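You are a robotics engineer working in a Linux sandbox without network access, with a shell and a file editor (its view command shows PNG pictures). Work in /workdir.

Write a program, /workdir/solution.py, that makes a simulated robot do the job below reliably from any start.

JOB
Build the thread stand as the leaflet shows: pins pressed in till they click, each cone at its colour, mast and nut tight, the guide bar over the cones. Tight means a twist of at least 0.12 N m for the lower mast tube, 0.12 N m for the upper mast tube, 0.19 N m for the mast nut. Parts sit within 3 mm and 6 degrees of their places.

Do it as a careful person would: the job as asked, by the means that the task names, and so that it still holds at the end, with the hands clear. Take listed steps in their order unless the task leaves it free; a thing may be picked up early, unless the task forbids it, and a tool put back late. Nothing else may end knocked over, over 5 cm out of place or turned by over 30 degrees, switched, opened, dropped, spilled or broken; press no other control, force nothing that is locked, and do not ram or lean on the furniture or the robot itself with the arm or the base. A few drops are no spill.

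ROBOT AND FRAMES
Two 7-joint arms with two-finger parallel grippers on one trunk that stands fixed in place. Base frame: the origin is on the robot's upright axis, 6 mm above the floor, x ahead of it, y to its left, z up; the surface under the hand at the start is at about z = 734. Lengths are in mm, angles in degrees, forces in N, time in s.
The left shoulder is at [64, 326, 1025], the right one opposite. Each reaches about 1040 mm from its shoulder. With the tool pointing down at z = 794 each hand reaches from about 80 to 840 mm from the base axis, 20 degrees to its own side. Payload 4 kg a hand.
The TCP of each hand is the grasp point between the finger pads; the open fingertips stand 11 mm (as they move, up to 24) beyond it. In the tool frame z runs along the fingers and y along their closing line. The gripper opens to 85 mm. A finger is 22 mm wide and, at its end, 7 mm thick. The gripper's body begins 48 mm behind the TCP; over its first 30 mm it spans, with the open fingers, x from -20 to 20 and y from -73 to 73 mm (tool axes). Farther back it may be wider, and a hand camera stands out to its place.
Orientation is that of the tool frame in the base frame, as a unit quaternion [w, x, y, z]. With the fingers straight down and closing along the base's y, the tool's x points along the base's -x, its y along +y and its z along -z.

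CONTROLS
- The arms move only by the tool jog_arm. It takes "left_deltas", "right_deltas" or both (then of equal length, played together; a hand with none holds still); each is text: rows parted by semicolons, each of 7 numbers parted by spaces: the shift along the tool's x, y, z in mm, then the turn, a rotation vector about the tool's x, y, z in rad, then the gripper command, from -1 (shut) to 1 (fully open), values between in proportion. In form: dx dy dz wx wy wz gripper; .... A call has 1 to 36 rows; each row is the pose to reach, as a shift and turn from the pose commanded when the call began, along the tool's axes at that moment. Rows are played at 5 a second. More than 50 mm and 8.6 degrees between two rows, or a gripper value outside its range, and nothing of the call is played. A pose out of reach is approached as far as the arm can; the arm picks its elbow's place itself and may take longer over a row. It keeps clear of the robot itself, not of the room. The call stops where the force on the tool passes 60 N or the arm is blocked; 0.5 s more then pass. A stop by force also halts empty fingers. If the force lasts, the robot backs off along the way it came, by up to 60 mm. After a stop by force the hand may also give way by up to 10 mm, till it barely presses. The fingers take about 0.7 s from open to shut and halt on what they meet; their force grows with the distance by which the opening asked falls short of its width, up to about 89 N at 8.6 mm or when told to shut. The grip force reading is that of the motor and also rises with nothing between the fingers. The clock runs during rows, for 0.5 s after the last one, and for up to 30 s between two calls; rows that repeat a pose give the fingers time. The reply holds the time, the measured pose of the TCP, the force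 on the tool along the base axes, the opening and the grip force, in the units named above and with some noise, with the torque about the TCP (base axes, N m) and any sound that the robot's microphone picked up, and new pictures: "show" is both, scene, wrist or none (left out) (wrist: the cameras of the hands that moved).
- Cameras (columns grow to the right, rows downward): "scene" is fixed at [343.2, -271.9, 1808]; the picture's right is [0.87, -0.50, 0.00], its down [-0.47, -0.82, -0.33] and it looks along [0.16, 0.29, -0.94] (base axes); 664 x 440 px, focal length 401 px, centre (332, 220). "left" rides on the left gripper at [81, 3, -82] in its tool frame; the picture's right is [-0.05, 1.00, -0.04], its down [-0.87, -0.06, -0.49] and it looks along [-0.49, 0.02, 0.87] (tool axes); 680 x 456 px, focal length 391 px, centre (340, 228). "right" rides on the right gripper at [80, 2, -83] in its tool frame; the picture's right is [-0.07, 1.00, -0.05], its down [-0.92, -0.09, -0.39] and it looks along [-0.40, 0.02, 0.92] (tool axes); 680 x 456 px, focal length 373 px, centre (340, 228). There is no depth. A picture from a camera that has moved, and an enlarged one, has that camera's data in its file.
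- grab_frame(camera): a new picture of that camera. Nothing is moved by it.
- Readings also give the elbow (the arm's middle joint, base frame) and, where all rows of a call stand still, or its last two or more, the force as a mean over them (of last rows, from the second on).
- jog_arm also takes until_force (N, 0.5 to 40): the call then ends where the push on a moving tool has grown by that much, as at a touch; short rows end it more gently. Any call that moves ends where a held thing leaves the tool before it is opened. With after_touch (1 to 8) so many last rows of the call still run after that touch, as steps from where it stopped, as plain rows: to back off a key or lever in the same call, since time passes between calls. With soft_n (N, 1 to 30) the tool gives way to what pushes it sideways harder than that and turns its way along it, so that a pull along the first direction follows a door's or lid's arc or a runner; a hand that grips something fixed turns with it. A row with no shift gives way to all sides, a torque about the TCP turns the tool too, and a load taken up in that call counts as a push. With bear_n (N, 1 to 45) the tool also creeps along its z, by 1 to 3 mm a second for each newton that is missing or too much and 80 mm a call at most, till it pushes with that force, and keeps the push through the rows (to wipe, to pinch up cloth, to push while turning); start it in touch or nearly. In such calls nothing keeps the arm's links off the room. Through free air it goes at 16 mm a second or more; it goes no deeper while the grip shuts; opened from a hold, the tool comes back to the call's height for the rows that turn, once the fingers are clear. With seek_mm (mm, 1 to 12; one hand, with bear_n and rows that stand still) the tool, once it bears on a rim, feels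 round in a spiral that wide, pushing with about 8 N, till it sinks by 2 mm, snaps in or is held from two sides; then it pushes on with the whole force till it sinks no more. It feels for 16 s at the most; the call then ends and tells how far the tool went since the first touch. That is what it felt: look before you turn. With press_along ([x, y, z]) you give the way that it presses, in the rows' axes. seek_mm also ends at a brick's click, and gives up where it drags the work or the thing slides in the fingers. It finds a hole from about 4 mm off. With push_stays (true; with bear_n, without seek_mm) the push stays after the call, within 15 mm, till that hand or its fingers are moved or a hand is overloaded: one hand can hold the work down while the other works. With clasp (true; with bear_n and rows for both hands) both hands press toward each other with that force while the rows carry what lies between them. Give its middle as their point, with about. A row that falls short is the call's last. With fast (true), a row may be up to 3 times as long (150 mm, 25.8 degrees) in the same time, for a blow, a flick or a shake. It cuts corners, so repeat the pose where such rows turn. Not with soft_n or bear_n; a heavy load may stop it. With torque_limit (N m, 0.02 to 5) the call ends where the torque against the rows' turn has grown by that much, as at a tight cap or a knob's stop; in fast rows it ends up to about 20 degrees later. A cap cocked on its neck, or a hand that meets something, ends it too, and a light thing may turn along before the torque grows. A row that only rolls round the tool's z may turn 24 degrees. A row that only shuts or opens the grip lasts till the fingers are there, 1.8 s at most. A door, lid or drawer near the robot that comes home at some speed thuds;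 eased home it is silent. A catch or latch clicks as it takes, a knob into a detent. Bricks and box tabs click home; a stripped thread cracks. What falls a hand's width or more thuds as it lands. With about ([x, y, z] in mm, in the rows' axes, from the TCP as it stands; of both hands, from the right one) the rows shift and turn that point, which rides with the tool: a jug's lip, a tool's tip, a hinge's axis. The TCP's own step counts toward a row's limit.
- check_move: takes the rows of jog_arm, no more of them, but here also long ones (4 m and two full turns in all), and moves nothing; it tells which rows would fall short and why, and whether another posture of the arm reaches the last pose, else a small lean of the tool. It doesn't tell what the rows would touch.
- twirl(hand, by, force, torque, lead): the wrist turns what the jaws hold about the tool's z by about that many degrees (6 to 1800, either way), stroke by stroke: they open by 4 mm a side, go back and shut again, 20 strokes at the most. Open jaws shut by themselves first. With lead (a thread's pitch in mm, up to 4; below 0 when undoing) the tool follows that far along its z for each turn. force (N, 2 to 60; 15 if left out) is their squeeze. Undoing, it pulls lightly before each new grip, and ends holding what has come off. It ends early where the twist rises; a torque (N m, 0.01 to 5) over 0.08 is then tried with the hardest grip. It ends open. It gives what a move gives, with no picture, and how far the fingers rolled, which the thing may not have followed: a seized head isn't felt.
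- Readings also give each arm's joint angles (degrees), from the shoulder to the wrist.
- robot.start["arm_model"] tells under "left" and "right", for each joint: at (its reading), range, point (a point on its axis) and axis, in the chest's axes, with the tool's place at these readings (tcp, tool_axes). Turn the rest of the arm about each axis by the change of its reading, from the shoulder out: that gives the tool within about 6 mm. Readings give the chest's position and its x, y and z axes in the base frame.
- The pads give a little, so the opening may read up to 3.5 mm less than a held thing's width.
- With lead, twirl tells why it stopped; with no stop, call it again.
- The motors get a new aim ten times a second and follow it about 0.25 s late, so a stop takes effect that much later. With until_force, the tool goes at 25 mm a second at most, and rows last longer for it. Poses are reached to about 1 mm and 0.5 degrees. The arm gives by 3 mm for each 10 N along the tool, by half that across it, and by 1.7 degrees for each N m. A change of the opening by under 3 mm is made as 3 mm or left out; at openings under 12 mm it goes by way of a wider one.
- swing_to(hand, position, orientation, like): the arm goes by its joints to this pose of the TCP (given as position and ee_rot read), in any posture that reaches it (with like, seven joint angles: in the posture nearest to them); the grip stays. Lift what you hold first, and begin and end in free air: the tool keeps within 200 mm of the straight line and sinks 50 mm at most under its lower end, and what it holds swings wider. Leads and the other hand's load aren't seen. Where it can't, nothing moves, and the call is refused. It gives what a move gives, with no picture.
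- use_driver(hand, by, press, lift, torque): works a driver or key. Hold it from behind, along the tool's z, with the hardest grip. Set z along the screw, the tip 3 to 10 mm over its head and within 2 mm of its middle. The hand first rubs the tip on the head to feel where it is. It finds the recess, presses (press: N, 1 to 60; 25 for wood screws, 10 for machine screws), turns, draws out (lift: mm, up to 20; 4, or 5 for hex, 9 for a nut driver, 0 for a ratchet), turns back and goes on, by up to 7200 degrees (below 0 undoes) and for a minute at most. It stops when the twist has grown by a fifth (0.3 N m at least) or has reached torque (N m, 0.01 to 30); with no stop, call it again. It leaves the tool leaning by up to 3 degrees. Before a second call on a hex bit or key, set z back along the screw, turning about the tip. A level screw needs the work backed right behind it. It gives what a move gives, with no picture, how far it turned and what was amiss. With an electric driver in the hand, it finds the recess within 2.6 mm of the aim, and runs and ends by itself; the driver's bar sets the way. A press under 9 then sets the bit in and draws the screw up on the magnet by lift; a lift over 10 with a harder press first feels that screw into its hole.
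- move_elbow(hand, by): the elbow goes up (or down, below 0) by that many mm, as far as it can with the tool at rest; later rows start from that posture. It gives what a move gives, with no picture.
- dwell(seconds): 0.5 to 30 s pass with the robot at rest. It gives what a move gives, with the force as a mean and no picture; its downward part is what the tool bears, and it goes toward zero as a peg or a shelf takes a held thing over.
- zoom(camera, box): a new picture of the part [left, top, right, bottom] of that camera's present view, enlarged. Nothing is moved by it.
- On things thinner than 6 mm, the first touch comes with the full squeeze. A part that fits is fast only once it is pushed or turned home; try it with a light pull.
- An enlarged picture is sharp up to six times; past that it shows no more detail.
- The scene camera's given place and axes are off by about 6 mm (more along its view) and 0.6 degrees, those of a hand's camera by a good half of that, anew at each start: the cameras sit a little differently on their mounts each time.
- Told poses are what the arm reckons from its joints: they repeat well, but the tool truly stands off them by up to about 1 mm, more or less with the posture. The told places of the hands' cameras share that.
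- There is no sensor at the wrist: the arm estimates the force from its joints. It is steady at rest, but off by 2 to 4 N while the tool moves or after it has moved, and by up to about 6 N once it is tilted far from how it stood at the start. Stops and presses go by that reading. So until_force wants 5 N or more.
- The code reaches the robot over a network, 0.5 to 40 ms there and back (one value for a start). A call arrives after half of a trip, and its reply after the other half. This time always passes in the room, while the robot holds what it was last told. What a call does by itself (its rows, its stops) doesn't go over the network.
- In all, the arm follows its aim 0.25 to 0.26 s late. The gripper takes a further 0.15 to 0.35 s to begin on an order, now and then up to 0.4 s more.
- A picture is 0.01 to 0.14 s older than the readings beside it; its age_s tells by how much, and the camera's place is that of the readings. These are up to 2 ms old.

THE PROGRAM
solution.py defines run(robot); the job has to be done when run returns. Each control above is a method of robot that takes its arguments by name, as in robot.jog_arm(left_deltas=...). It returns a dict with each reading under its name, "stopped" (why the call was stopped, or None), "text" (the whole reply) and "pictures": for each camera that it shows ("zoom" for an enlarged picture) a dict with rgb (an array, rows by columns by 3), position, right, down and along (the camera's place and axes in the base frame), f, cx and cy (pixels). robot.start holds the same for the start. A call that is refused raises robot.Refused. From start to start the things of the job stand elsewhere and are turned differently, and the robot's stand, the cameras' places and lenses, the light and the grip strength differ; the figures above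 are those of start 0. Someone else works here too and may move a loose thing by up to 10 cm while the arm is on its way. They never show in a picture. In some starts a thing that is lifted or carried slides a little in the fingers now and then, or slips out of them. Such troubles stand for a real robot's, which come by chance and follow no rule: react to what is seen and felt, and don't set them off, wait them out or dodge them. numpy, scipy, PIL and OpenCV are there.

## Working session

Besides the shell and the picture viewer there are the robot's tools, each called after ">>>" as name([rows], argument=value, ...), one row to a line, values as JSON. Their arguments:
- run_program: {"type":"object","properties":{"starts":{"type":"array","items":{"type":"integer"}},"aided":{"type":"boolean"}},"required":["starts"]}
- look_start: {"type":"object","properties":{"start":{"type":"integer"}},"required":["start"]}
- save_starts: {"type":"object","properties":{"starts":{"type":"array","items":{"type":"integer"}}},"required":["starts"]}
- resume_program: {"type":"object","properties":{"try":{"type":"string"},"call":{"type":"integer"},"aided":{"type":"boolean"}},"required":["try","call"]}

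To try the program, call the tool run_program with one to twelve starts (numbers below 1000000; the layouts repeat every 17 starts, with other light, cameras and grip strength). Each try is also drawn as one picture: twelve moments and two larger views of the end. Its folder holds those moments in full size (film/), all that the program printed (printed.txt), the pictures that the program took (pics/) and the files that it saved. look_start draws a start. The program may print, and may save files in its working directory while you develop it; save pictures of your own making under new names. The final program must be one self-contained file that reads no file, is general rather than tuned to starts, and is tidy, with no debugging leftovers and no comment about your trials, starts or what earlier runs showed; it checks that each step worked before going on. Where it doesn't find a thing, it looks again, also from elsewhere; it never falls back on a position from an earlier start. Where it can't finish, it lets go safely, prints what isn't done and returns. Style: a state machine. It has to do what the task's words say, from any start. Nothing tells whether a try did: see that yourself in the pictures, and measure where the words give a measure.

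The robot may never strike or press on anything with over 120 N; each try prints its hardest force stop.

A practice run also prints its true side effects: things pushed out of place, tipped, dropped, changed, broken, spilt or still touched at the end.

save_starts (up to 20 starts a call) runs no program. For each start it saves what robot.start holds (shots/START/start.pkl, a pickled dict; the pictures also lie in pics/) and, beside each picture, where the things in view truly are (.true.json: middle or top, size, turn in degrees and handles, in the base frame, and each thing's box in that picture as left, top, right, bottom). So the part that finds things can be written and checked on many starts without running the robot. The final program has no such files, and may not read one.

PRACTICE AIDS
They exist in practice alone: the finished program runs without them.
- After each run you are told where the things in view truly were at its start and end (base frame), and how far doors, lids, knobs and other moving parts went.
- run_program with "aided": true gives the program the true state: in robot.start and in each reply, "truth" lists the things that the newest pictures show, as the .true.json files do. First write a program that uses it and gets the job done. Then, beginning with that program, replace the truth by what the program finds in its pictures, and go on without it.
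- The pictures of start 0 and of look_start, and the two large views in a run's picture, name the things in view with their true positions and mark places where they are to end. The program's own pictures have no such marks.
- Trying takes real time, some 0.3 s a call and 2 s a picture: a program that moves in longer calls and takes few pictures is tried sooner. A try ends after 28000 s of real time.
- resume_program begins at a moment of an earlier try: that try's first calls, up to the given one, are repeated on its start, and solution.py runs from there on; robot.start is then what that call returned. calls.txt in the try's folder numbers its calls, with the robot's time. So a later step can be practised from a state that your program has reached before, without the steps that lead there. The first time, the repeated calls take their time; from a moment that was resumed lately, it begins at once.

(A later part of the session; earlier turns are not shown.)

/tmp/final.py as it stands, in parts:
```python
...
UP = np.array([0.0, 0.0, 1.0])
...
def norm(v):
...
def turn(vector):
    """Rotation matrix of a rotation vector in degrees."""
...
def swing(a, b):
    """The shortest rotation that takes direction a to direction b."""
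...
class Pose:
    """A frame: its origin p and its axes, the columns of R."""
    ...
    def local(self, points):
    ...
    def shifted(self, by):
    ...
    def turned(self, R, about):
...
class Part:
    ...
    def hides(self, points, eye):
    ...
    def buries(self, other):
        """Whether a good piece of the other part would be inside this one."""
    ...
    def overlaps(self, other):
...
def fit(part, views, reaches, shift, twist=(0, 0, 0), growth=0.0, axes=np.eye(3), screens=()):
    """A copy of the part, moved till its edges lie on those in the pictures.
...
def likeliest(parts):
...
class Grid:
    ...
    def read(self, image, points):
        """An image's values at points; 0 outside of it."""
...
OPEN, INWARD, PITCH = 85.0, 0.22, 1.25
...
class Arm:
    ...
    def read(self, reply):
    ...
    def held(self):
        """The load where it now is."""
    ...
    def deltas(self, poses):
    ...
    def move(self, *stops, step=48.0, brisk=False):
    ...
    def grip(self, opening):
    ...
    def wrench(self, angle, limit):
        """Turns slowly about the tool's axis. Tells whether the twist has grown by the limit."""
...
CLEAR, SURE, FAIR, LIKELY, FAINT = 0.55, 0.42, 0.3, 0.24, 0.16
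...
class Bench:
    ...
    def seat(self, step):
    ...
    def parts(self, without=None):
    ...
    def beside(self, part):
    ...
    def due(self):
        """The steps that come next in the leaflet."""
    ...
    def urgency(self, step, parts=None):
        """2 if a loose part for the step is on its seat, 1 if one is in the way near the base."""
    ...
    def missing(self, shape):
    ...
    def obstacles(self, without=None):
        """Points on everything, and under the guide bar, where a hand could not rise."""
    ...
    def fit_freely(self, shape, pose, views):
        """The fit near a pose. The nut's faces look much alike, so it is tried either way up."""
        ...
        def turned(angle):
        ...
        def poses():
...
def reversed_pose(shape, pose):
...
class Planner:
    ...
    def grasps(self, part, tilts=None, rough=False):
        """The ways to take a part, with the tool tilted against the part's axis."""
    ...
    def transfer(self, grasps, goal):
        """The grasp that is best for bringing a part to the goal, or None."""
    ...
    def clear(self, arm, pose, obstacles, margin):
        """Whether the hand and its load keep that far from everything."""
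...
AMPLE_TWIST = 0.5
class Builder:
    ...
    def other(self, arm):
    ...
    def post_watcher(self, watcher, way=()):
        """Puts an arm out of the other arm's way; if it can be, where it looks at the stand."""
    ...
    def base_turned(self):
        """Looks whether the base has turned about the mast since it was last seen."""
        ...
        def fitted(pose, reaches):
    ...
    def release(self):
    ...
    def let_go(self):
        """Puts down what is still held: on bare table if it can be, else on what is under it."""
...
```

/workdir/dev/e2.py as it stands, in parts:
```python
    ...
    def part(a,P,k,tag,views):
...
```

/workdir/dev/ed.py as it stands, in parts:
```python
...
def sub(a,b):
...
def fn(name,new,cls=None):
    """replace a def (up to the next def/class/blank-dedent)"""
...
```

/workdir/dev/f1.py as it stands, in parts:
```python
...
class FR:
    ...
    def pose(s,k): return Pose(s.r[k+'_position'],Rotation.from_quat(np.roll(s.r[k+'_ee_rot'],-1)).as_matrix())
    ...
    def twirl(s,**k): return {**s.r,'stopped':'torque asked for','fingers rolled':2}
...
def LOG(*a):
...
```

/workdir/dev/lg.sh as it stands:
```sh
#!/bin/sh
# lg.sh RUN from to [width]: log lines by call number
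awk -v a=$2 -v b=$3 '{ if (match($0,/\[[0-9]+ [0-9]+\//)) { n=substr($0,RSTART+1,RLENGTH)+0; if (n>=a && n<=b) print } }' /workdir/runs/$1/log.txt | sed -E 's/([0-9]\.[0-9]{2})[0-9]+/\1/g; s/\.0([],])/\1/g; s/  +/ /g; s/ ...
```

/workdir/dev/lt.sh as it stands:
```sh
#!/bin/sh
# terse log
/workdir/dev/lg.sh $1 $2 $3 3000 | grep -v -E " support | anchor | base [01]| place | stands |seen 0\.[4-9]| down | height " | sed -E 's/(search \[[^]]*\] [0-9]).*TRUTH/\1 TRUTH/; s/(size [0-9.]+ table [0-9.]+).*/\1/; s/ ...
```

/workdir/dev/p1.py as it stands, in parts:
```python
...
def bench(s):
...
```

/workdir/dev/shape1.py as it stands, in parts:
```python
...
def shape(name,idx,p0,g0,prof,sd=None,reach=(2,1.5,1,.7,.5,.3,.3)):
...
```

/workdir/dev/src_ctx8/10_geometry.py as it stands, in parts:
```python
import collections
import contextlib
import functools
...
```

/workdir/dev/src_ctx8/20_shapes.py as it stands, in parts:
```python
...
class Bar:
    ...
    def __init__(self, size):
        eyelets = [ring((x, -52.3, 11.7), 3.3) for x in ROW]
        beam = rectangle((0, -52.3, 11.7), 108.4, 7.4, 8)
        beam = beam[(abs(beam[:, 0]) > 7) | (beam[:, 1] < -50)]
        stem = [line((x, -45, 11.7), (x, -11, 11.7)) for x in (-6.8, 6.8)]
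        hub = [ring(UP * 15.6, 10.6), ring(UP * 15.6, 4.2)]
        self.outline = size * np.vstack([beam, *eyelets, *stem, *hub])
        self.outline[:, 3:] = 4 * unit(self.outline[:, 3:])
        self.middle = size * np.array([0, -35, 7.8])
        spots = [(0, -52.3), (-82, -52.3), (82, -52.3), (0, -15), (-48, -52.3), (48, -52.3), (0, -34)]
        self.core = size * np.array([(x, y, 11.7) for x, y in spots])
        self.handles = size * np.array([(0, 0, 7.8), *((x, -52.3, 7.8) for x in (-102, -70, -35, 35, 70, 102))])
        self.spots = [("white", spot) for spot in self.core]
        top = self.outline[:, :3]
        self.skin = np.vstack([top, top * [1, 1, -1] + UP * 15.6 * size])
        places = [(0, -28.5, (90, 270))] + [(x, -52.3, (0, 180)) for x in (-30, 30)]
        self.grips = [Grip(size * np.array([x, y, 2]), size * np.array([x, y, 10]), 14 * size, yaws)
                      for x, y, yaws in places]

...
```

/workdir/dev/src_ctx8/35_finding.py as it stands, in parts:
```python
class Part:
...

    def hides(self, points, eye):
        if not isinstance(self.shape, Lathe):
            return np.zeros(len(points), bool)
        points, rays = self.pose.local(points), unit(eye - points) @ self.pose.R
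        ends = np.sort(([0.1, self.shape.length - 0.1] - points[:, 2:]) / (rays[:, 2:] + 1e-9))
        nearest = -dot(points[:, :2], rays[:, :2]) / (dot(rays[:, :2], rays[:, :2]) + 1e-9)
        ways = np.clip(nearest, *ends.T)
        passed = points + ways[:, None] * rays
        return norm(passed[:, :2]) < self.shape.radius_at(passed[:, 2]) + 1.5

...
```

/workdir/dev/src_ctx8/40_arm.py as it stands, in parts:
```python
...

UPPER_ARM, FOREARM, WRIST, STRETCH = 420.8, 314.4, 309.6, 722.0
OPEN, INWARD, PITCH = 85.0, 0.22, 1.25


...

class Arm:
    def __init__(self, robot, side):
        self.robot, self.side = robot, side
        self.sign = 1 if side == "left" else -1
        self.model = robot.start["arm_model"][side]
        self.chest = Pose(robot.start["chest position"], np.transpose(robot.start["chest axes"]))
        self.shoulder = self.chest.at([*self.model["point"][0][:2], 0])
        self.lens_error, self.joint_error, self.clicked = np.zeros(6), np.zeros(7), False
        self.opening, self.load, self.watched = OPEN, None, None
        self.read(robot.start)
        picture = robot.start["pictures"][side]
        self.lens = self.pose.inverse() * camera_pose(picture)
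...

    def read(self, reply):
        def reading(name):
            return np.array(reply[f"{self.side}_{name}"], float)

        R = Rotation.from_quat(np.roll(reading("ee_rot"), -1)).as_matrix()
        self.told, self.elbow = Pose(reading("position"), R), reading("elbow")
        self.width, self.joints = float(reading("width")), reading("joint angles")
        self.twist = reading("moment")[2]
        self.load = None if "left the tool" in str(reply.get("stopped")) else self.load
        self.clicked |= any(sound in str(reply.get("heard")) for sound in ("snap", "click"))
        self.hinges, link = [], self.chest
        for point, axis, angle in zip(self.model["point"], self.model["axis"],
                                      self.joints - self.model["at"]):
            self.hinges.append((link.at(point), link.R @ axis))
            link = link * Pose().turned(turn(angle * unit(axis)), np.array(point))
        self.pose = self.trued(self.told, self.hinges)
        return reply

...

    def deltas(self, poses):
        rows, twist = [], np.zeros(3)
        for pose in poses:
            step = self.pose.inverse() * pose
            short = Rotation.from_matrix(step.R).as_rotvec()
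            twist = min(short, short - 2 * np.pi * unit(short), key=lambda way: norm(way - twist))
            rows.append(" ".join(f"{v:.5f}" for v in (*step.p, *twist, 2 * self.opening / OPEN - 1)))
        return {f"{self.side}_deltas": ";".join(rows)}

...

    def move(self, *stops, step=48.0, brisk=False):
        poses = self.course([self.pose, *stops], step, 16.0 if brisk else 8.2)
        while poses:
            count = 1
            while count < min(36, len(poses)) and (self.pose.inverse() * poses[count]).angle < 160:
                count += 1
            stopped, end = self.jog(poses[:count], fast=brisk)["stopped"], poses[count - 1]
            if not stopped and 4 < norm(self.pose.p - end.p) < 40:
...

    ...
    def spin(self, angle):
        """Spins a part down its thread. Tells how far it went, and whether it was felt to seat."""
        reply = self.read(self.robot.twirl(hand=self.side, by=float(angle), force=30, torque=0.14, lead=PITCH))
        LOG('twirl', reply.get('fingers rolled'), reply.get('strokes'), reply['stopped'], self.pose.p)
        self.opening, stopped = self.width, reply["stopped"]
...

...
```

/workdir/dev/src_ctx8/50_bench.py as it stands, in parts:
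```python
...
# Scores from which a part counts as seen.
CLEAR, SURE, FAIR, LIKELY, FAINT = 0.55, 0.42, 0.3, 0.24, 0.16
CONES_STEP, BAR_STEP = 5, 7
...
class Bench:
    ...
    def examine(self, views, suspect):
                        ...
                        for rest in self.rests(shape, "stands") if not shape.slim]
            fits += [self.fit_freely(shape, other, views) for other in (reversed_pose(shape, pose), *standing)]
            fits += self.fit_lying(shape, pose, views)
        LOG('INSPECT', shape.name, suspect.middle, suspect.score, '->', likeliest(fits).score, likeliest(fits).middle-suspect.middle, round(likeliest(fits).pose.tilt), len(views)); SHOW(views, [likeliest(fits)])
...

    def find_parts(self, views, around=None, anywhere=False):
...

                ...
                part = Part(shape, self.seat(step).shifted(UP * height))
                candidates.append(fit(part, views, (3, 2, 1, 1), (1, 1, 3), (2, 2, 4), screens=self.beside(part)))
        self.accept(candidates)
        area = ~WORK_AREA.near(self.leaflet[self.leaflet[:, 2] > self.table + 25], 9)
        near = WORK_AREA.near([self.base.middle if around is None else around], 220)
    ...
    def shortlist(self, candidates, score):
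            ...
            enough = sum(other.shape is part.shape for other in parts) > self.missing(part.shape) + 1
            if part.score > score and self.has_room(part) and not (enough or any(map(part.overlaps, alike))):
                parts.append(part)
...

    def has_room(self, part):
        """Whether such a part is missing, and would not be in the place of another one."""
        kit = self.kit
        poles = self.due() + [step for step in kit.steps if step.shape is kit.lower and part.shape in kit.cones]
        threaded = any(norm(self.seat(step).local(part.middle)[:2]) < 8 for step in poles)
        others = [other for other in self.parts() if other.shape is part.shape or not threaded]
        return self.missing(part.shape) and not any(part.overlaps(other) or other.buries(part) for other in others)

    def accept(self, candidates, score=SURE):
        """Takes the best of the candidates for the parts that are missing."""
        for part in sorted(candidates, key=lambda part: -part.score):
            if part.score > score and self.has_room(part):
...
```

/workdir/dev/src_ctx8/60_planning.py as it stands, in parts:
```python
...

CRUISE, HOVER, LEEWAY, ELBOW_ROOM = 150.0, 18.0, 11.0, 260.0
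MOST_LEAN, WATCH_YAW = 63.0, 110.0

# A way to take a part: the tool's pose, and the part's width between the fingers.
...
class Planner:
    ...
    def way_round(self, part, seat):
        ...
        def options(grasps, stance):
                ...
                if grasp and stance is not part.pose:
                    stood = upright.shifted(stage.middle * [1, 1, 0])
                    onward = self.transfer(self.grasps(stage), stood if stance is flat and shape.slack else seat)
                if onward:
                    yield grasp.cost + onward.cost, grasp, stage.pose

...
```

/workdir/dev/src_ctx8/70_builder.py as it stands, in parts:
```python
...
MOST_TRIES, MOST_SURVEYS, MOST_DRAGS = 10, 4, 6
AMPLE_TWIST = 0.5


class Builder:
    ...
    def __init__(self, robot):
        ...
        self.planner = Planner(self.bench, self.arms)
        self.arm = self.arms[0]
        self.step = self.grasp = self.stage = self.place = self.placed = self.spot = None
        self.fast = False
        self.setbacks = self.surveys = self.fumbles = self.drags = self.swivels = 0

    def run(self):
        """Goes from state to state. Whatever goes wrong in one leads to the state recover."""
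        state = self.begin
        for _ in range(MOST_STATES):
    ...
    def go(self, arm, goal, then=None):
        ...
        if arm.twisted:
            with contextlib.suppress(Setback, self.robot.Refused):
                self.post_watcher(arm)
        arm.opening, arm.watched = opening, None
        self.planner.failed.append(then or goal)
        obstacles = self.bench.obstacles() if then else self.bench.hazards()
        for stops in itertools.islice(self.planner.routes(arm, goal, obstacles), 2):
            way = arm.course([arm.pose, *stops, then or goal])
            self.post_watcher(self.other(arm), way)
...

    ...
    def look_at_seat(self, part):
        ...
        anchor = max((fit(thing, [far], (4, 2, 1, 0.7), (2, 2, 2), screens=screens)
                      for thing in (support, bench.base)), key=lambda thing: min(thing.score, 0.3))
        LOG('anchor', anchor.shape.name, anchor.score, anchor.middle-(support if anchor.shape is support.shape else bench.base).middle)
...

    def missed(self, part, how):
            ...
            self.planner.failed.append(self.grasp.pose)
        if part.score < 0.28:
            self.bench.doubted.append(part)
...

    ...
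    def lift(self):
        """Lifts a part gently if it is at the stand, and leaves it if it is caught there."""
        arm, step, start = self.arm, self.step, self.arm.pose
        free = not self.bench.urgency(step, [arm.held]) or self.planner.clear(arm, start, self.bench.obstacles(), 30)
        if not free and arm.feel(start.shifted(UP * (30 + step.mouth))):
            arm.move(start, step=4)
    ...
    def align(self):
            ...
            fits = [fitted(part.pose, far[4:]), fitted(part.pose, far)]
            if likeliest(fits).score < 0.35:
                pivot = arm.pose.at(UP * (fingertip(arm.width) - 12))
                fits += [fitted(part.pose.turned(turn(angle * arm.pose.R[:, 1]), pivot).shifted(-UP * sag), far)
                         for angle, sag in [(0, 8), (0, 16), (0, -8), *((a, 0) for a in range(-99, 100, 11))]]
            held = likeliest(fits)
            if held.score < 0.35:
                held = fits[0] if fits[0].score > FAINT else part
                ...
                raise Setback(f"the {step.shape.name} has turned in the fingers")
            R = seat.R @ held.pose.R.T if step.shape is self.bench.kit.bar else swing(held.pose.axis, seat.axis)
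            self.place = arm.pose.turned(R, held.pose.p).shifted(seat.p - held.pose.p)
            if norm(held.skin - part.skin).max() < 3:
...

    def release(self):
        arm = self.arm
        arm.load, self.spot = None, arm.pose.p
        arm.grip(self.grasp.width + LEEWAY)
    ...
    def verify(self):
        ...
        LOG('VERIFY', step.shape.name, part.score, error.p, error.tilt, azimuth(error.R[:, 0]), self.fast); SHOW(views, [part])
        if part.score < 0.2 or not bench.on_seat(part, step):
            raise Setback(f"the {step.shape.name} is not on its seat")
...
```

```bash
cd /workdir; cat > /tmp/e.py <<'E'
exec(open('/workdir/dev/ed.py').read())
sub('import collections\nimport contextlib', '''"""Builds the thread stand in the leaflet's order, with two arms.

The hands' cameras are calibrated against each other's pictures, and the parts are found by fitting
their outlines to the edges in those pictures. One hand mounts a part while the other one watches.
The state machine at the end of this file checks each step, and looks anew for whatever is lost.
Lengths are in mm, angles in degrees, forces in N and twists in N m.
"""
import collections
import contextlib''')
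sub('''        self.handles = size * np.array([(0, 0, 7.8), *((x, -52.3, 7.8) for x in (-102, -70, -35, 35, 70, 102))])
''','''        along_beam = [(x, -52.3, 7.8) for x in (-102, -70, -35, 35, 70, 102)]
        self.handles = size * np.array([(0, 0, 7.8), *along_beam])
''')
sub('''        reply = self.read(self.robot.twirl(hand=self.side, by=float(angle), force=30, torque=0.14, lead=PITCH))
''','''        reply = self.robot.twirl(hand=self.side, by=float(angle), force=30, torque=0.14, lead=PITCH)
        self.read(reply)
''')
sub('''            fits += [self.fit_freely(shape, other, views) for other in (reversed_pose(shape, pose), *standing)]
''','''            others = [reversed_pose(shape, pose), *standing]
            fits += [self.fit_freely(shape, other, views) for other in others]
''')
sub('''                candidates.append(fit(part, views, (3, 2, 1, 1), (1, 1, 3), (2, 2, 4), screens=self.beside(part)))
''','''                candidates.append(fit(part, views, (3, 2, 1, 1), (1, 1, 3), (2, 2, 4),
                                      screens=self.beside(part)))
''')
fn('has_room','''
    def has_room(self, part):
        """Whether such a part is missing, and would not be in the place of another one."""
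        kit, poles = self.kit, self.due()
        if part.shape in kit.cones:
            poles += [step for step in kit.steps if step.shape is kit.lower]
        threaded = any(norm(self.seat(step).local(part.middle)[:2]) < 8 for step in poles)
        others = [other for other in self.parts() if other.shape is part.shape or not threaded]
        return (self.missing(part.shape)
                and not any(part.overlaps(other) or other.buries(part) for other in others))
''')
sub('''                    stood = upright.shifted(stage.middle * [1, 1, 0])
                    onward = self.transfer(self.grasps(stage), stood if stance is flat and shape.slack else seat)
''','''                    stood = upright.shifted(stage.middle * [1, 1, 0])
                    goal = stood if stance is flat and shape.slack else seat
                    onward = self.transfer(self.grasps(stage), goal)
''')
sub('''        arm, step, start = self.arm, self.step, self.arm.pose
        free = not self.bench.urgency(step, [arm.held]) or self.planner.clear(arm, start, self.bench.obstacles(), 30)
''','''        arm, bench, step, start = self.arm, self.bench, self.step, self.arm.pose
        free = not bench.urgency(step, [arm.held]) or self.planner.clear(arm, start, bench.obstacles(), 30)
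''')
sub('''                fits += [fitted(part.pose.turned(turn(angle * arm.pose.R[:, 1]), pivot).shifted(-UP * sag), far)
                         for angle, sag in [(0, 8), (0, 16), (0, -8), *((a, 0) for a in range(-99, 100, 11))]]
''','''                fits += [fitted(part.pose.shifted(-UP * sag), far) for sag in (8, 16, -8)]
                fits += [fitted(part.pose.turned(turn(angle * arm.pose.R[:, 1]), pivot), far)
                         for angle in range(-99, 100, 11)]
''')
sub('''            R = seat.R @ held.pose.R.T if step.shape is self.bench.kit.bar else swing(held.pose.axis, seat.axis)
''','''            R = seat.R @ held.pose.R.T if isinstance(step.shape, Bar) else swing(held.pose.axis, seat.axis)
''')
sub('''class Arm:
    def __init__''','''class Arm:
    """One arm with its hand and camera: what it reads, what it holds, and how it moves."""

    def __init__''')
sub('''        self.told, self.elbow = Pose(reading("position"), R), reading("elbow")
        self.width, self.joints = float(reading("width")), reading("joint angles")
        self.twist = reading("moment")[2]
''','''        self.told, self.twist = Pose(reading("position"), R), reading("moment")[2]
        self.width, self.joints = float(reading("width")), reading("joint angles")
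''')
sub('''    def read(self, reply):
        def reading''','''    def read(self, reply):
        """Takes in the readings and the sounds of a reply."""
        def reading''')
sub('''    def deltas(self, poses):
''','''    def deltas(self, poses):
        """The rows of jog_arm that lead through the poses."""
''')
sub('''    def move(self, *stops, step=48.0, brisk=False):
''','''    def move(self, *stops, step=48.0, brisk=False):
        """Goes through the stops, and checks that it gets there."""
''')
sub('''    def release(self):
''','''    def release(self):
        """Lets go of the part on its seat, and lifts the hand off it."""
''')
sub('''    def hides(self, points, eye):
''','''    def hides(self, points, eye):
        """Which of the points are in line with this part, as seen from the eye."""
''')
sub('''CLEAR, SURE, FAIR, LIKELY, FAINT = 0.55, 0.42, 0.3, 0.24, 0.16''','''CLEAR, SURE, GOOD, FAIR, LIKELY, DIM, FAINT = 0.55, 0.42, 0.35, 0.3, 0.24, 0.2, 0.16''')
sub('if part.score < 0.28:','if part.score < FAIR:')
sub('if likeliest(fits).score < 0.35:','if likeliest(fits).score < GOOD:')
sub('if held.score < 0.35:','if held.score < GOOD:')
sub('if part.score < 0.2 or not','if part.score < DIM or not')
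sub('min(thing.score, 0.3))','min(thing.score, FAIR))')
sub('''        with contextlib.suppress(Setback, self.robot.Refused):
            if self.arm.load:
                self.let_go()
        for arm in (self.arm, self.other(self.arm)):
            with contextlib.suppress(Setback, self.robot.Refused):
                self.post_watcher(arm)
''','''        with contextlib.suppress(Exception):
            if self.arm.load:
                self.let_go()
        for arm in (self.arm, self.other(self.arm)):
            with contextlib.suppress(Exception):
                self.post_watcher(arm)
''')
E
python3 /tmp/e.py; grep -n "score < FAIR\|doubted" src/*.py
```

```text
src/50_bench.py:53:        self.loose, self.suspects, self.doubted = [], [], []
src/50_bench.py:291:        """The best few of the candidates for each missing part, without those that are doubted."""
src/50_bench.py:294:            alike = [other for other in parts + self.doubted if other.shape is part.shape]
src/70_builder.py:152:        if part.score < FAIR:
src/70_builder.py:153:            self.bench.doubted.append(part)
src/70_builder.py:188:            bench.doubted = []
src/70_builder.py:206:                bench.doubted.append(suspect)
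```

```bash
cd /workdir; cat > /tmp/e.py <<'E'
exec(open('/workdir/dev/ed.py').read())
sub('''AMPLE_TWIST = 0.5
''','''
# The arm reads a twist only coarsely, so it aims that much over what the job asks for.
TWIST_MARGIN = 0.33
''')
sub('''        arm = self.arm
        arm.grip(0)
        ample = arm.twist + AMPLE_TWIST
        self.base_turned()
        for _ in range(7):
            tight = arm.wrench(4, np.clip(ample - arm.twist, 0.2, AMPLE_TWIST))
            LOG('tighten', arm.twist - ample + AMPLE_TWIST, tight, arm.joints[6])
''','''        arm, ample = self.arm, self.step.twist + TWIST_MARGIN
        arm.grip(0)
        idle = arm.twist
        self.base_turned()
        for _ in range(7):
            tight = arm.wrench(4, np.clip(idle + ample - arm.twist, 0.2, ample))
            LOG('tighten', arm.twist - idle, tight, arm.joints[6])
''')
sub('torque=0.14, lead=PITCH)','torque=SEATED, lead=PITCH)')
sub('''UPPER_ARM, FOREARM, WRIST, STRETCH = 420.8, 314.4, 309.6, 722.0
OPEN, INWARD, PITCH = 85.0, 0.22, 1.25
''','''# The arm's links, the farthest that its wrist gets from its shoulder, and the widest grip.
UPPER_ARM, FOREARM, WRIST, STRETCH, OPEN = 420.8, 314.4, 309.6, 722.0, 85.0
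# The slope toward the shoulder at which a press goes straight down.
INWARD = 0.22
# The threads' pitch, and the twist that tells that a screwed part has come down on its seat.
PITCH, SEATED = 1.25, 0.14
''')
sub('''CRUISE, HOVER, LEEWAY, ELBOW_ROOM = 150.0, 18.0, 11.0, 260.0
MOST_LEAN, WATCH_YAW = 63.0, 110.0
''','''# Heights over the table and over a seat, spare opening round a part, and free space round the stand.
CRUISE, HOVER, LEEWAY, ELBOW_ROOM = 150.0, 18.0, 11.0, 260.0
# The most that a hand leans, and the side from which the idle hand watches.
MOST_LEAN, WATCH_YAW = 63.0, 110.0
''')
E
python3 /tmp/e.py; sed -i '$ { /^$/d }' src/10_geometry.py; dev/build.sh dev; timeout 900 python3 dev/f1.py 0 28 28 2>&1 | tail -4
```

```text
2226 solution.py
The thread stand is built.
28: ('drag', (65, array([-61.08,  22.23,   0.  ])), array([653.2 ,  75.62, 748.89])) piL1.6 piL0.9 piL0.7 piL0.7 loR2.2 loL0.8 hoL0.7 hoL1.3 hoL0.2 hoL1.1 blR1.4 grR0.7 yeR1.0 reR0.2 upR2.0 upL1.4 guL0.9 nuR2.7 nuL1.5 sim 543s real 23s
```

>>> run_program(starts=[205,206,208,209,211,200,219,203])

```text
start 205: the program ran to its end; ended at 1129 s after 475 calls; force stops 0; side effects: none; picture: runs/028_start205/film.png
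truly, at the start (base frame, mm): thread stand base middle [598.0, -135.0, 744.0], turned 152.0 degrees; cone holder middle [551.0, 313.0, 746.0], turned 12.0 degrees; red thread cone middle [463.0, -417.0, 781.0], turned -178.0 degrees; cone holder middle [615.0, 228.0, 755.0], turned -105.0 degrees; yellow thread cone middle [560.0, -464.0, 781.0], turned -56.0 degrees; cone holder middle [564.0, 199.0, 755.0], turned -29.0 degrees; green thread cone middle [515.0, -523.0, 781.0], turned 177.0 degrees; cone holder middle [503.0, 123.0, 753.0], turned -40.0 degrees; blue thread cone middle [559.0, -626.0, 773.0], turned -60.0 degrees; thread guide bar middle [716.0, 109.0, 747.0], turned -134.0 degrees; spool pin middle [695.0, 221.0, 779.0], turned 158.0 degrees; spool pin middle [676.0, 189.0, 779.0], turned -31.0 degrees; spool pin middle [657.0, 156.0, 779.0], turned -31.0 degrees; spool pin middle [638.0, 124.0, 779.0], turned -31.0 degrees; lower mast tube middle [587.0, -379.0, 791.0], turned -50.0 degrees; upper mast tube middle [521.0, -325.0, 799.0], turned -139.0 degrees
truly, at the end (base frame, mm): thread stand base middle [598.0, -135.0, 744.0], turned 152.0 degrees; cone holder middle [687.0, -164.0, 766.0], turned 32.0 degrees; red thread cone middle [688.0, -164.0, 796.0], turned -146.0 degrees; yellow thread cone middle [634.0, -134.0, 796.0], turned -4.0 degrees; green thread cone middle [578.0, -107.0, 796.0], turned -161.0 degrees; cone holder middle [634.0, -135.0, 766.0], turned -37.0 degrees; blue thread cone middle [524.0, -77.0, 796.0], turned 2.0 degrees; thread guide bar middle [593.0, -144.0, 944.0], turned 151.0 degrees; lower mast tube middle [582.0, -165.0, 800.0], turned 116.0 degrees; upper mast tube middle [582.0, -165.0, 902.0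], turned 17.0 degrees; mast nut middle [582.0, -165.0, 958.0], turned 38.0 degrees; thread cone board middle [501.0, -419.0, 740.0], turned -108.0 degrees; spool pin board middle [679.0, 166.0, 742.0], turned -121.0 degrees; small yellow t-shirt middle [720.0, -617.0, 742.0], its own corners (two of the hem, then the upper outer ends) [[718.0, -505.0, 745.0], [791.0, -523.0, 739.0], [792.0, -603.0, 740.0], [663.0, -574.0, 742.0]], the middle of its top edge [740.0, -508.0, 741.0], 27% lying open
[242] Setback: the cone holder is not where it was
[475] The thread stand is built.

start 206: the program ran to its end; ended at 1889 s after 1153 calls; force stops 0; side effects: none; picture: runs/028_start206/film.png
truly, at the start (base frame, mm): thread stand base middle [634.0, -195.0, 752.0], turned 69.0 degrees; cone holder middle [623.0, 221.0, 763.0], turned -108.0 degrees; red thread cone middle [450.0, -564.0, 790.0], turned 93.0 degrees; cone holder middle [625.0, 139.0, 763.0], turned 70.0 degrees; yellow thread cone middle [469.0, -484.0, 790.0], turned -5.0 degrees; cone holder middle [639.0, 63.0, 763.0], turned 103.0 degrees; green thread cone middle [606.0, -722.0, 760.0], turned 164.0 degrees; cone holder middle [626.0, 2.0, 763.0], turned -77.0 degrees; blue thread cone middle [678.0, -495.0, 790.0], turned 57.0 degrees; thread guide bar middle [782.0, 113.0, 755.0], turned -101.0 degrees; spool pin middle [691.0, 179.0, 788.0], turned 3.0 degrees; spool pin middle [693.0, 140.0, 788.0], turned 166.0 degrees; spool pin middle [696.0, 101.0, 788.0], turned 7.0 degrees; spool pin middle [691.0, 35.0, 786.0], turned -147.0 degrees; lower mast tube middle [631.0, -432.0, 801.0], turned -13.0 degrees; upper mast tube middle [572.0, -406.0, 809.0],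 turned 145.0 degrees
truly, at the end (base frame, mm): thread stand base middle [634.0, -195.0, 752.0], turned 69.0 degrees; red thread cone middle [615.0, -290.0, 806.0], turned 132.0 degrees; yellow thread cone middle [639.0, -232.0, 806.0], turned 13.0 degrees; green thread cone middle [664.0, -171.0, 806.0], turned 32.0 degrees; blue thread cone middle [686.0, -111.0, 806.0], turned 80.0 degrees; thread guide bar middle [473.0, -45.0, 742.0], turned -79.0 degrees; lower mast tube middle [602.0, -182.0, 810.0], turned 149.0 degrees; upper mast tube middle [602.0, -182.0, 915.0], turned 168.0 degrees; mast nut middle [478.0, -390.0, 755.0], turned -94.0 degrees; spool pin board middle [709.0, 121.0, 749.0], turned -87.0 degrees; thread cone board middle [556.0, -492.0, 747.0], turned -101.0 degrees
[356] Setback: the left arm stopped in row 14 (left hand): the held thing left the tool; the commanded pose is now t
[444] Setback: the right arm stopped in row 9 (right hand): the held thing left the tool; the commanded pose is now 
[578] Setback: the right arm stopped in row 6 (right hand): the held thing left the tool; the commanded pose is now 
[683] Setback: the right arm the grip shut on nothing
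[785] Setback: the right arm stopped in row 8 (right hand): the held thing left the tool; the commanded pose is now 
[1153] Not done: guide bar, mast nut.

start 208: the program ran to its end; ended at 1182 s after 512 calls; force stops 0; side effects: none; picture: runs/028_start208/film.png
truly, at the start (base frame, mm): thread stand base middle [513.0, -94.0, 753.0], turned 158.0 degrees; cone holder middle [454.0, 382.0, 763.0], turned -98.0 degrees; red thread cone middle [565.0, -333.0, 790.0], turned -71.0 degrees; cone holder middle [425.0, 297.0, 763.0], turned -20.0 degrees; yellow thread cone middle [353.0, -301.0, 781.0], turned 33.0 degrees; cone holder middle [446.0, 247.0, 763.0], turned -51.0 degrees; green thread cone middle [564.0, -442.0, 790.0], turned -5.0 degrees; cone holder middle [438.0, 134.0, 763.0], turned 94.0 degrees; blue thread cone middle [470.0, -524.0, 781.0], turned -19.0 degrees; thread guide bar middle [600.0, 274.0, 755.0], turned 114.0 degrees; spool pin middle [514.0, 331.0, 787.0], turned -43.0 degrees; spool pin middle [520.0, 294.0, 787.0], turned 39.0 degrees; spool pin middle [499.0, 271.0, 785.0], turned 81.0 degrees; spool pin middle [506.0, 203.0, 785.0], turned 38.0 degrees; lower mast tube middle [543.0, -245.0, 800.0], turned 13.0 degrees; upper mast tube middle [606.0, -276.0, 808.0], turned 146.0 degrees
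truly, at the end (base frame, mm): thread stand base middle [513.0, -94.0, 753.0], turned 158.0 degrees; red thread cone middle [607.0, -113.0, 805.0], turned -52.0 degrees; yellow thread cone middle [550.0, -90.0, 805.0], turned 71.0 degrees; green thread cone middle [491.0, -67.0, 805.0], turned 13.0 degrees; blue thread cone middle [434.0, -45.0, 805.0], turned 40.0 degrees; thread guide bar middle [511.0, -104.0, 953.0], turned 155.0 degrees; spool pin middle [491.0, -67.0, 783.0], turned 16.0 degrees; lower mast tube middle [501.0, -126.0, 808.0], turned -164.0 degrees; upper mast tube middle [501.0, -126.0, 911.0], turned -30.0 degrees; mast nut middle [501.0, -126.0, 967.0], turned 96.0 degrees; spool pin board middle [536.0, 277.0, 750.0], turned -82.0 degrees; thread cone board middle [525.0, -332.0, 748.0], turned -92.0 degrees
[442] Setback: the guide bar does not go onto its seat
[512] The thread stand is built.

start 209: the program ran to its end; ended at 1100 s after 538 calls; force stops 0; side effects: none; picture: runs/028_start209/film.png
truly, at the start (base frame, mm): thread stand base middle [498.0, 18.0, 745.0], turned -10.0 degrees; cone holder middle [400.0, 408.0, 756.0], turned -59.0 degrees; red thread cone middle [566.0, -402.0, 783.0], turned -78.0 degrees; cone holder middle [441.0, 331.0, 756.0], turned -103.0 degrees; yellow thread cone middle [481.0, -332.0, 783.0], turned 127.0 degrees; cone holder middle [422.0, 280.0, 756.0], turned 59.0 degrees; green thread cone middle [660.0, -517.0, 763.0], turned -66.0 degrees; cone holder middle [419.0, 195.0, 756.0], turned 131.0 degrees; blue thread cone middle [454.0, -525.0, 774.0], turned 16.0 degrees; thread guide bar middle [585.0, 257.0, 747.0], turned 101.0 degrees; spool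 pin middle [499.0, 368.0, 781.0], turned -5.0 degrees; spool pin middle [495.0, 329.0, 781.0], turned 155.0 degrees; spool pin middle [491.0, 290.0, 781.0], turned 99.0 degrees; spool pin middle [488.0, 252.0, 781.0], turned -95.0 degrees; lower mast tube middle [498.0, -273.0, 794.0], turned 41.0 degrees; upper mast tube middle [603.0, -290.0, 802.0], turned 18.0 degrees
truly, at the end (base frame, mm): thread stand base middle [498.0, 18.0, 745.0], turned -9.0 degrees; red thread cone middle [399.0, 17.0, 799.0], turned -9.0 degrees; cone holder middle [527.0, -5.0, 767.0], turned 168.0 degrees; yellow thread cone middle [463.0, 6.0, 799.0], turned 12.0 degrees; cone holder middle [463.0, 6.0, 767.0], turned 16.0 degrees; green thread cone middle [527.0, -6.0, 799.0], turned 138.0 degrees; blue thread cone middle [591.0, -16.0, 799.0], turned 76.0 degrees; thread guide bar middle [499.0, 29.0, 953.0], turned -10.0 degrees; spool pin middle [527.0, -5.0, 777.0], turned 112.0 degrees; spool pin middle [463.0, 6.0, 777.0], turned 72.0 degrees; lower mast tube middle [503.0, 53.0, 803.0], turned -101.0 degrees; upper mast tube middle [503.0, 53.0, 909.0], turned -115.0 degrees; mast nut middle [503.0, 53.0, 968.0], turned 69.0 degrees; spool pin board middle [508.0, 309.0, 742.0], turned -95.0 degrees; thread cone board middle [508.0, -350.0, 740.0], turned -97.0 degrees
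[370] Setback: the right arm stopped in row 6 (right hand): the held thing left the tool; the commanded pose is now 
[538] The thread stand is built.

start 211: the program ran to its end; ended at 1157 s after 541 calls; force stops 0; side effects: none; picture: runs/028_start211/film.png
truly, at the start (base frame, mm): thread stand base middle [636.0, 142.0, 757.0], turned -149.0 degrees; cone holder middle [580.0, 542.0, 767.0], turned -91.0 degrees; red thread cone middle [605.0, -214.0, 793.0], turned 101.0 degrees; cone holder middle [493.0, 459.0, 759.0], turned -76.0 degrees; yellow thread cone middle [723.0, -127.0, 793.0], turned 171.0 degrees; cone holder middle [560.0, 442.0, 767.0], turned -151.0 degrees; green thread cone middle [777.0, -288.0, 793.0], turned 77.0 degrees; cone holder middle [547.0, 371.0, 767.0], turned 117.0 degrees; blue thread cone middle [683.0, -306.0, 793.0], turned 156.0 degrees; thread guide bar middle [698.0, 467.0, 760.0], turned 50.0 degrees; spool pin middle [643.0, 524.0, 791.0], turned -3.0 degrees; spool pin middle [641.0, 487.0, 791.0], turned -149.0 degrees; spool pin middle [639.0, 450.0, 791.0], turned -3.0 degrees; spool pin middle [618.0, 407.0, 789.0], turned -67.0 degrees; lower mast tube middle [774.0, -91.0, 803.0], turned 133.0 degrees; upper mast tube middle [695.0, -89.0, 811.0], turned 152.0 degrees
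truly, at the end (base frame, mm): thread stand base middle [636.0, 142.0, 757.0], turned -149.0 degrees; red thread cone middle [706.0, 204.0, 808.0], turned 112.0 degrees; yellow thread cone middle [654.0, 173.0, 808.0], turned -55.0 degrees; green thread cone middle [601.0, 141.0, 808.0], turned 109.0 degrees; blue thread cone middle [549.0, 110.0, 808.0], turned -163.0 degrees; thread guide bar middle [642.0, 134.0, 954.0], turned -151.0 degrees; lower mast tube middle [653.0, 114.0, 812.0], turned -4.0 degrees; upper mast tube middle [653.0, 114.0, 913.0], turned -5.0 degrees; mast nut middle [653.0, 114.0, 969.0], turned 169.0 degrees; spool pin board middle [653.0, 468.0, 754.0], turned -93.0 degrees
[337] Setback: the yellow cone is not where it was
[541] The thread stand is built.

start 200: the program ran to its end; ended at 1086 s after 504 calls; force stops 0; side effects: none; picture: runs/028_start200/film.png
truly, at the start (base frame, mm): thread stand base middle [596.0, 44.0, 756.0], turned 26.0 degrees; cone holder middle [353.0, 549.0, 762.0], turned -5.0 degrees; red thread cone middle [751.0, -166.0, 793.0], turned 67.0 degrees; cone holder middle [397.0, 429.0, 766.0], turned -171.0 degrees; yellow thread cone middle [512.0, -256.0, 784.0], turned 35.0 degrees; cone holder middle [441.0, 365.0, 766.0], turned 57.0 degrees; green thread cone middle [686.0, -251.0, 793.0], turned -169.0 degrees; cone holder middle [421.0, 303.0, 766.0], turned -158.0 degrees; blue thread cone middle [657.0, -381.0, 764.0], turned 15.0 degrees; thread guide bar middle [573.0, 459.0, 758.0], turned -41.0 degrees; spool pin middle [441.0, 515.0, 788.0], turned 24.0 degrees; spool pin middle [465.0, 453.0, 790.0], turned 20.0 degrees; spool pin middle [478.0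, 417.0, 790.0], turned -169.0 degrees; spool pin middle [492.0, 382.0, 790.0], turned -52.0 degrees; lower mast tube middle [641.0, -111.0, 803.0], turned 51.0 degrees; upper mast tube middle [713.0, -97.0, 811.0], turned 75.0 degrees
truly, at the end (base frame, mm): thread stand base middle [596.0, 44.0, 756.0], turned 26.0 degrees; red thread cone middle [520.0, -13.0, 808.0], turned 102.0 degrees; cone holder middle [576.0, 14.0, 778.0], turned 36.0 degrees; yellow thread cone middle [577.0, 15.0, 808.0], turned 81.0 degrees; green thread cone middle [632.0, 43.0, 808.0], turned -93.0 degrees; blue thread cone middle [689.0, 70.0, 808.0], turned -131.0 degrees; thread guide bar middle [592.0, 53.0, 957.0], turned 28.0 degrees; lower mast tube middle [581.0, 74.0, 812.0], turned 142.0 degrees; upper mast tube middle [581.0, 74.0, 915.0], turned 116.0 degrees; mast nut middle [581.0, 74.0, 972.0], turned -136.0 degrees; spool pin board middle [486.0, 440.0, 753.0], turned -70.0 degrees; thread cone board middle [663.0, -181.0, 751.0], turned -78.0 degrees
[504] The thread stand is built.

start 219: the program ran to its end; ended at 1082 s after 544 calls; force stops 0; side effects: none; picture: runs/028_start219/film.png
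truly, at the start (base frame, mm): thread stand base middle [603.0, 19.0, 754.0], turned 60.0 degrees; cone holder middle [483.0, 441.0, 765.0], turned 150.0 degrees; red thread cone middle [451.0, -374.0, 793.0], turned -27.0 degrees; cone holder middle [480.0, 375.0, 765.0], turned -12.0 degrees; yellow thread cone middle [440.0, -257.0, 793.0], turned -94.0 degrees; cone holder middle [514.0, 250.0, 765.0], turned -154.0 degrees; green thread cone middle [595.0, -481.0, 784.0], turned -33.0 degrees; cone holder middle [456.0, 321.0, 765.0], turned -139.0 degrees; blue thread cone middle [586.0, -359.0, 793.0], turned 59.0 degrees; thread guide bar middle [616.0, 306.0, 756.0], turned 80.0 degrees; spool pin middle [559.0, 402.0, 790.0], turned -9.0 degrees; spool pin middle [573.0, 356.0, 788.0], turned -23.0 degrees; spool pin middle [547.0, 323.0, 790.0], turned 80.0 degrees; spool pin middle [541.0, 284.0, 790.0], turned -9.0 degrees; lower mast tube middle [522.0, -220.0, 804.0], turned 52.0 degrees; upper mast tube middle [611.0, -191.0, 812.0], turned 137.0 degrees
truly, at the end (base frame, mm): thread stand base middle [603.0, 19.0, 754.0], turned 60.0 degrees; red thread cone middle [571.0, -75.0, 809.0], turned 4.0 degrees; yellow thread cone middle [602.0, -19.0, 809.0], turned -34.0 degrees; green thread cone middle [635.0, 39.0, 809.0], turned 18.0 degrees; blue thread cone middle [667.0, 96.0, 809.0], turned -170.0 degrees; thread guide bar middle [593.0, 24.0, 965.0], turned 59.0 degrees; lower mast tube middle [572.0, 37.0, 813.0], turned -147.0 degrees; upper mast tube middle [572.0, 37.0, 921.0], turned -61.0 degrees; mast nut middle [572.0, 37.0, 981.0], turned 114.0 degrees; spool pin board middle [564.0, 341.0, 751.0], turned -99.0 degrees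; thread cone board middle [509.0, -282.0, 749.0], turned -97.0 degrees
[281] Setback: the cone holder is not where it was
[544] The thread stand is built.

start 203: the program ran to its end; ended at 1143 s after 523 calls; force stops 0; side effects: none; picture: runs/028_start203/film.png
truly, at the start (base frame, mm): thread stand base middle [523.0, -157.0, 745.0], turned 11.0 degrees; cone holder middle [592.0, 291.0, 755.0], turned 133.0 degrees; red thread cone middle [487.0, -430.0, 781.0], turned 99.0 degrees; cone holder middle [482.0, 95.0, 755.0], turned 10.0 degrees; yellow thread cone middle [315.0, -449.0, 773.0], turned -89.0 degrees; cone holder middle [556.0, 175.0, 755.0], turned -18.0 degrees; green thread cone middle [520.0, -637.0, 773.0], turned -71.0 degrees; cone holder middle [523.0, 78.0, 755.0], turned 36.0 degrees; blue thread cone middle [423.0, -521.0, 781.0], turned 8.0 degrees; thread guide bar middle [686.0, 142.0, 748.0], turned -93.0 degrees; spool pin middle [595.0, 232.0, 777.0], turned 74.0 degrees; spool pin middle [609.0, 193.0, 779.0], turned -149.0 degrees; spool pin middle [600.0, 156.0, 779.0], turned -14.0 degrees; spool pin middle [565.0, 117.0, 777.0], turned -112.0 degrees; lower mast tube middle [588.0, -383.0, 792.0], turned 50.0 degrees; upper mast tube middle [481.0, -353.0, 800.0], turned -133.0 degrees
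truly, at the end (base frame, mm): thread stand base middle [523.0, -158.0, 745.0], turned 11.0 degrees; red thread cone middle [435.0, -193.0, 797.0], turned 129.0 degrees; yellow thread cone middle [496.0, -180.0, 797.0], turned 22.0 degrees; green thread cone middle [557.0, -168.0, 797.0], turned -11.0 degrees; blue thread cone middle [619.0, -156.0, 797.0], turned 52.0 degrees; thread guide bar middle [521.0, -148.0, 945.0], turned 10.0 degrees; lower mast tube middle [517.0, -124.0, 800.0], turned 41.0 degrees; upper mast tube middle [517.0, -124.0, 903.0], turned -141.0 degrees; mast nut middle [517.0, -124.0, 960.0], turned -8.0 degrees; thread cone board middle [485.0, -444.0, 740.0], turned -101.0 degrees; spool pin board middle [618.0, 171.0, 742.0], turned -104.0 degrees
[411] Setback: the guide bar is not where it was
[427] Setback: the guide bar has no room for the fingers beside it
[478] Setback: the right arm the grip shut on nothing
[523] The thread stand is built.
```

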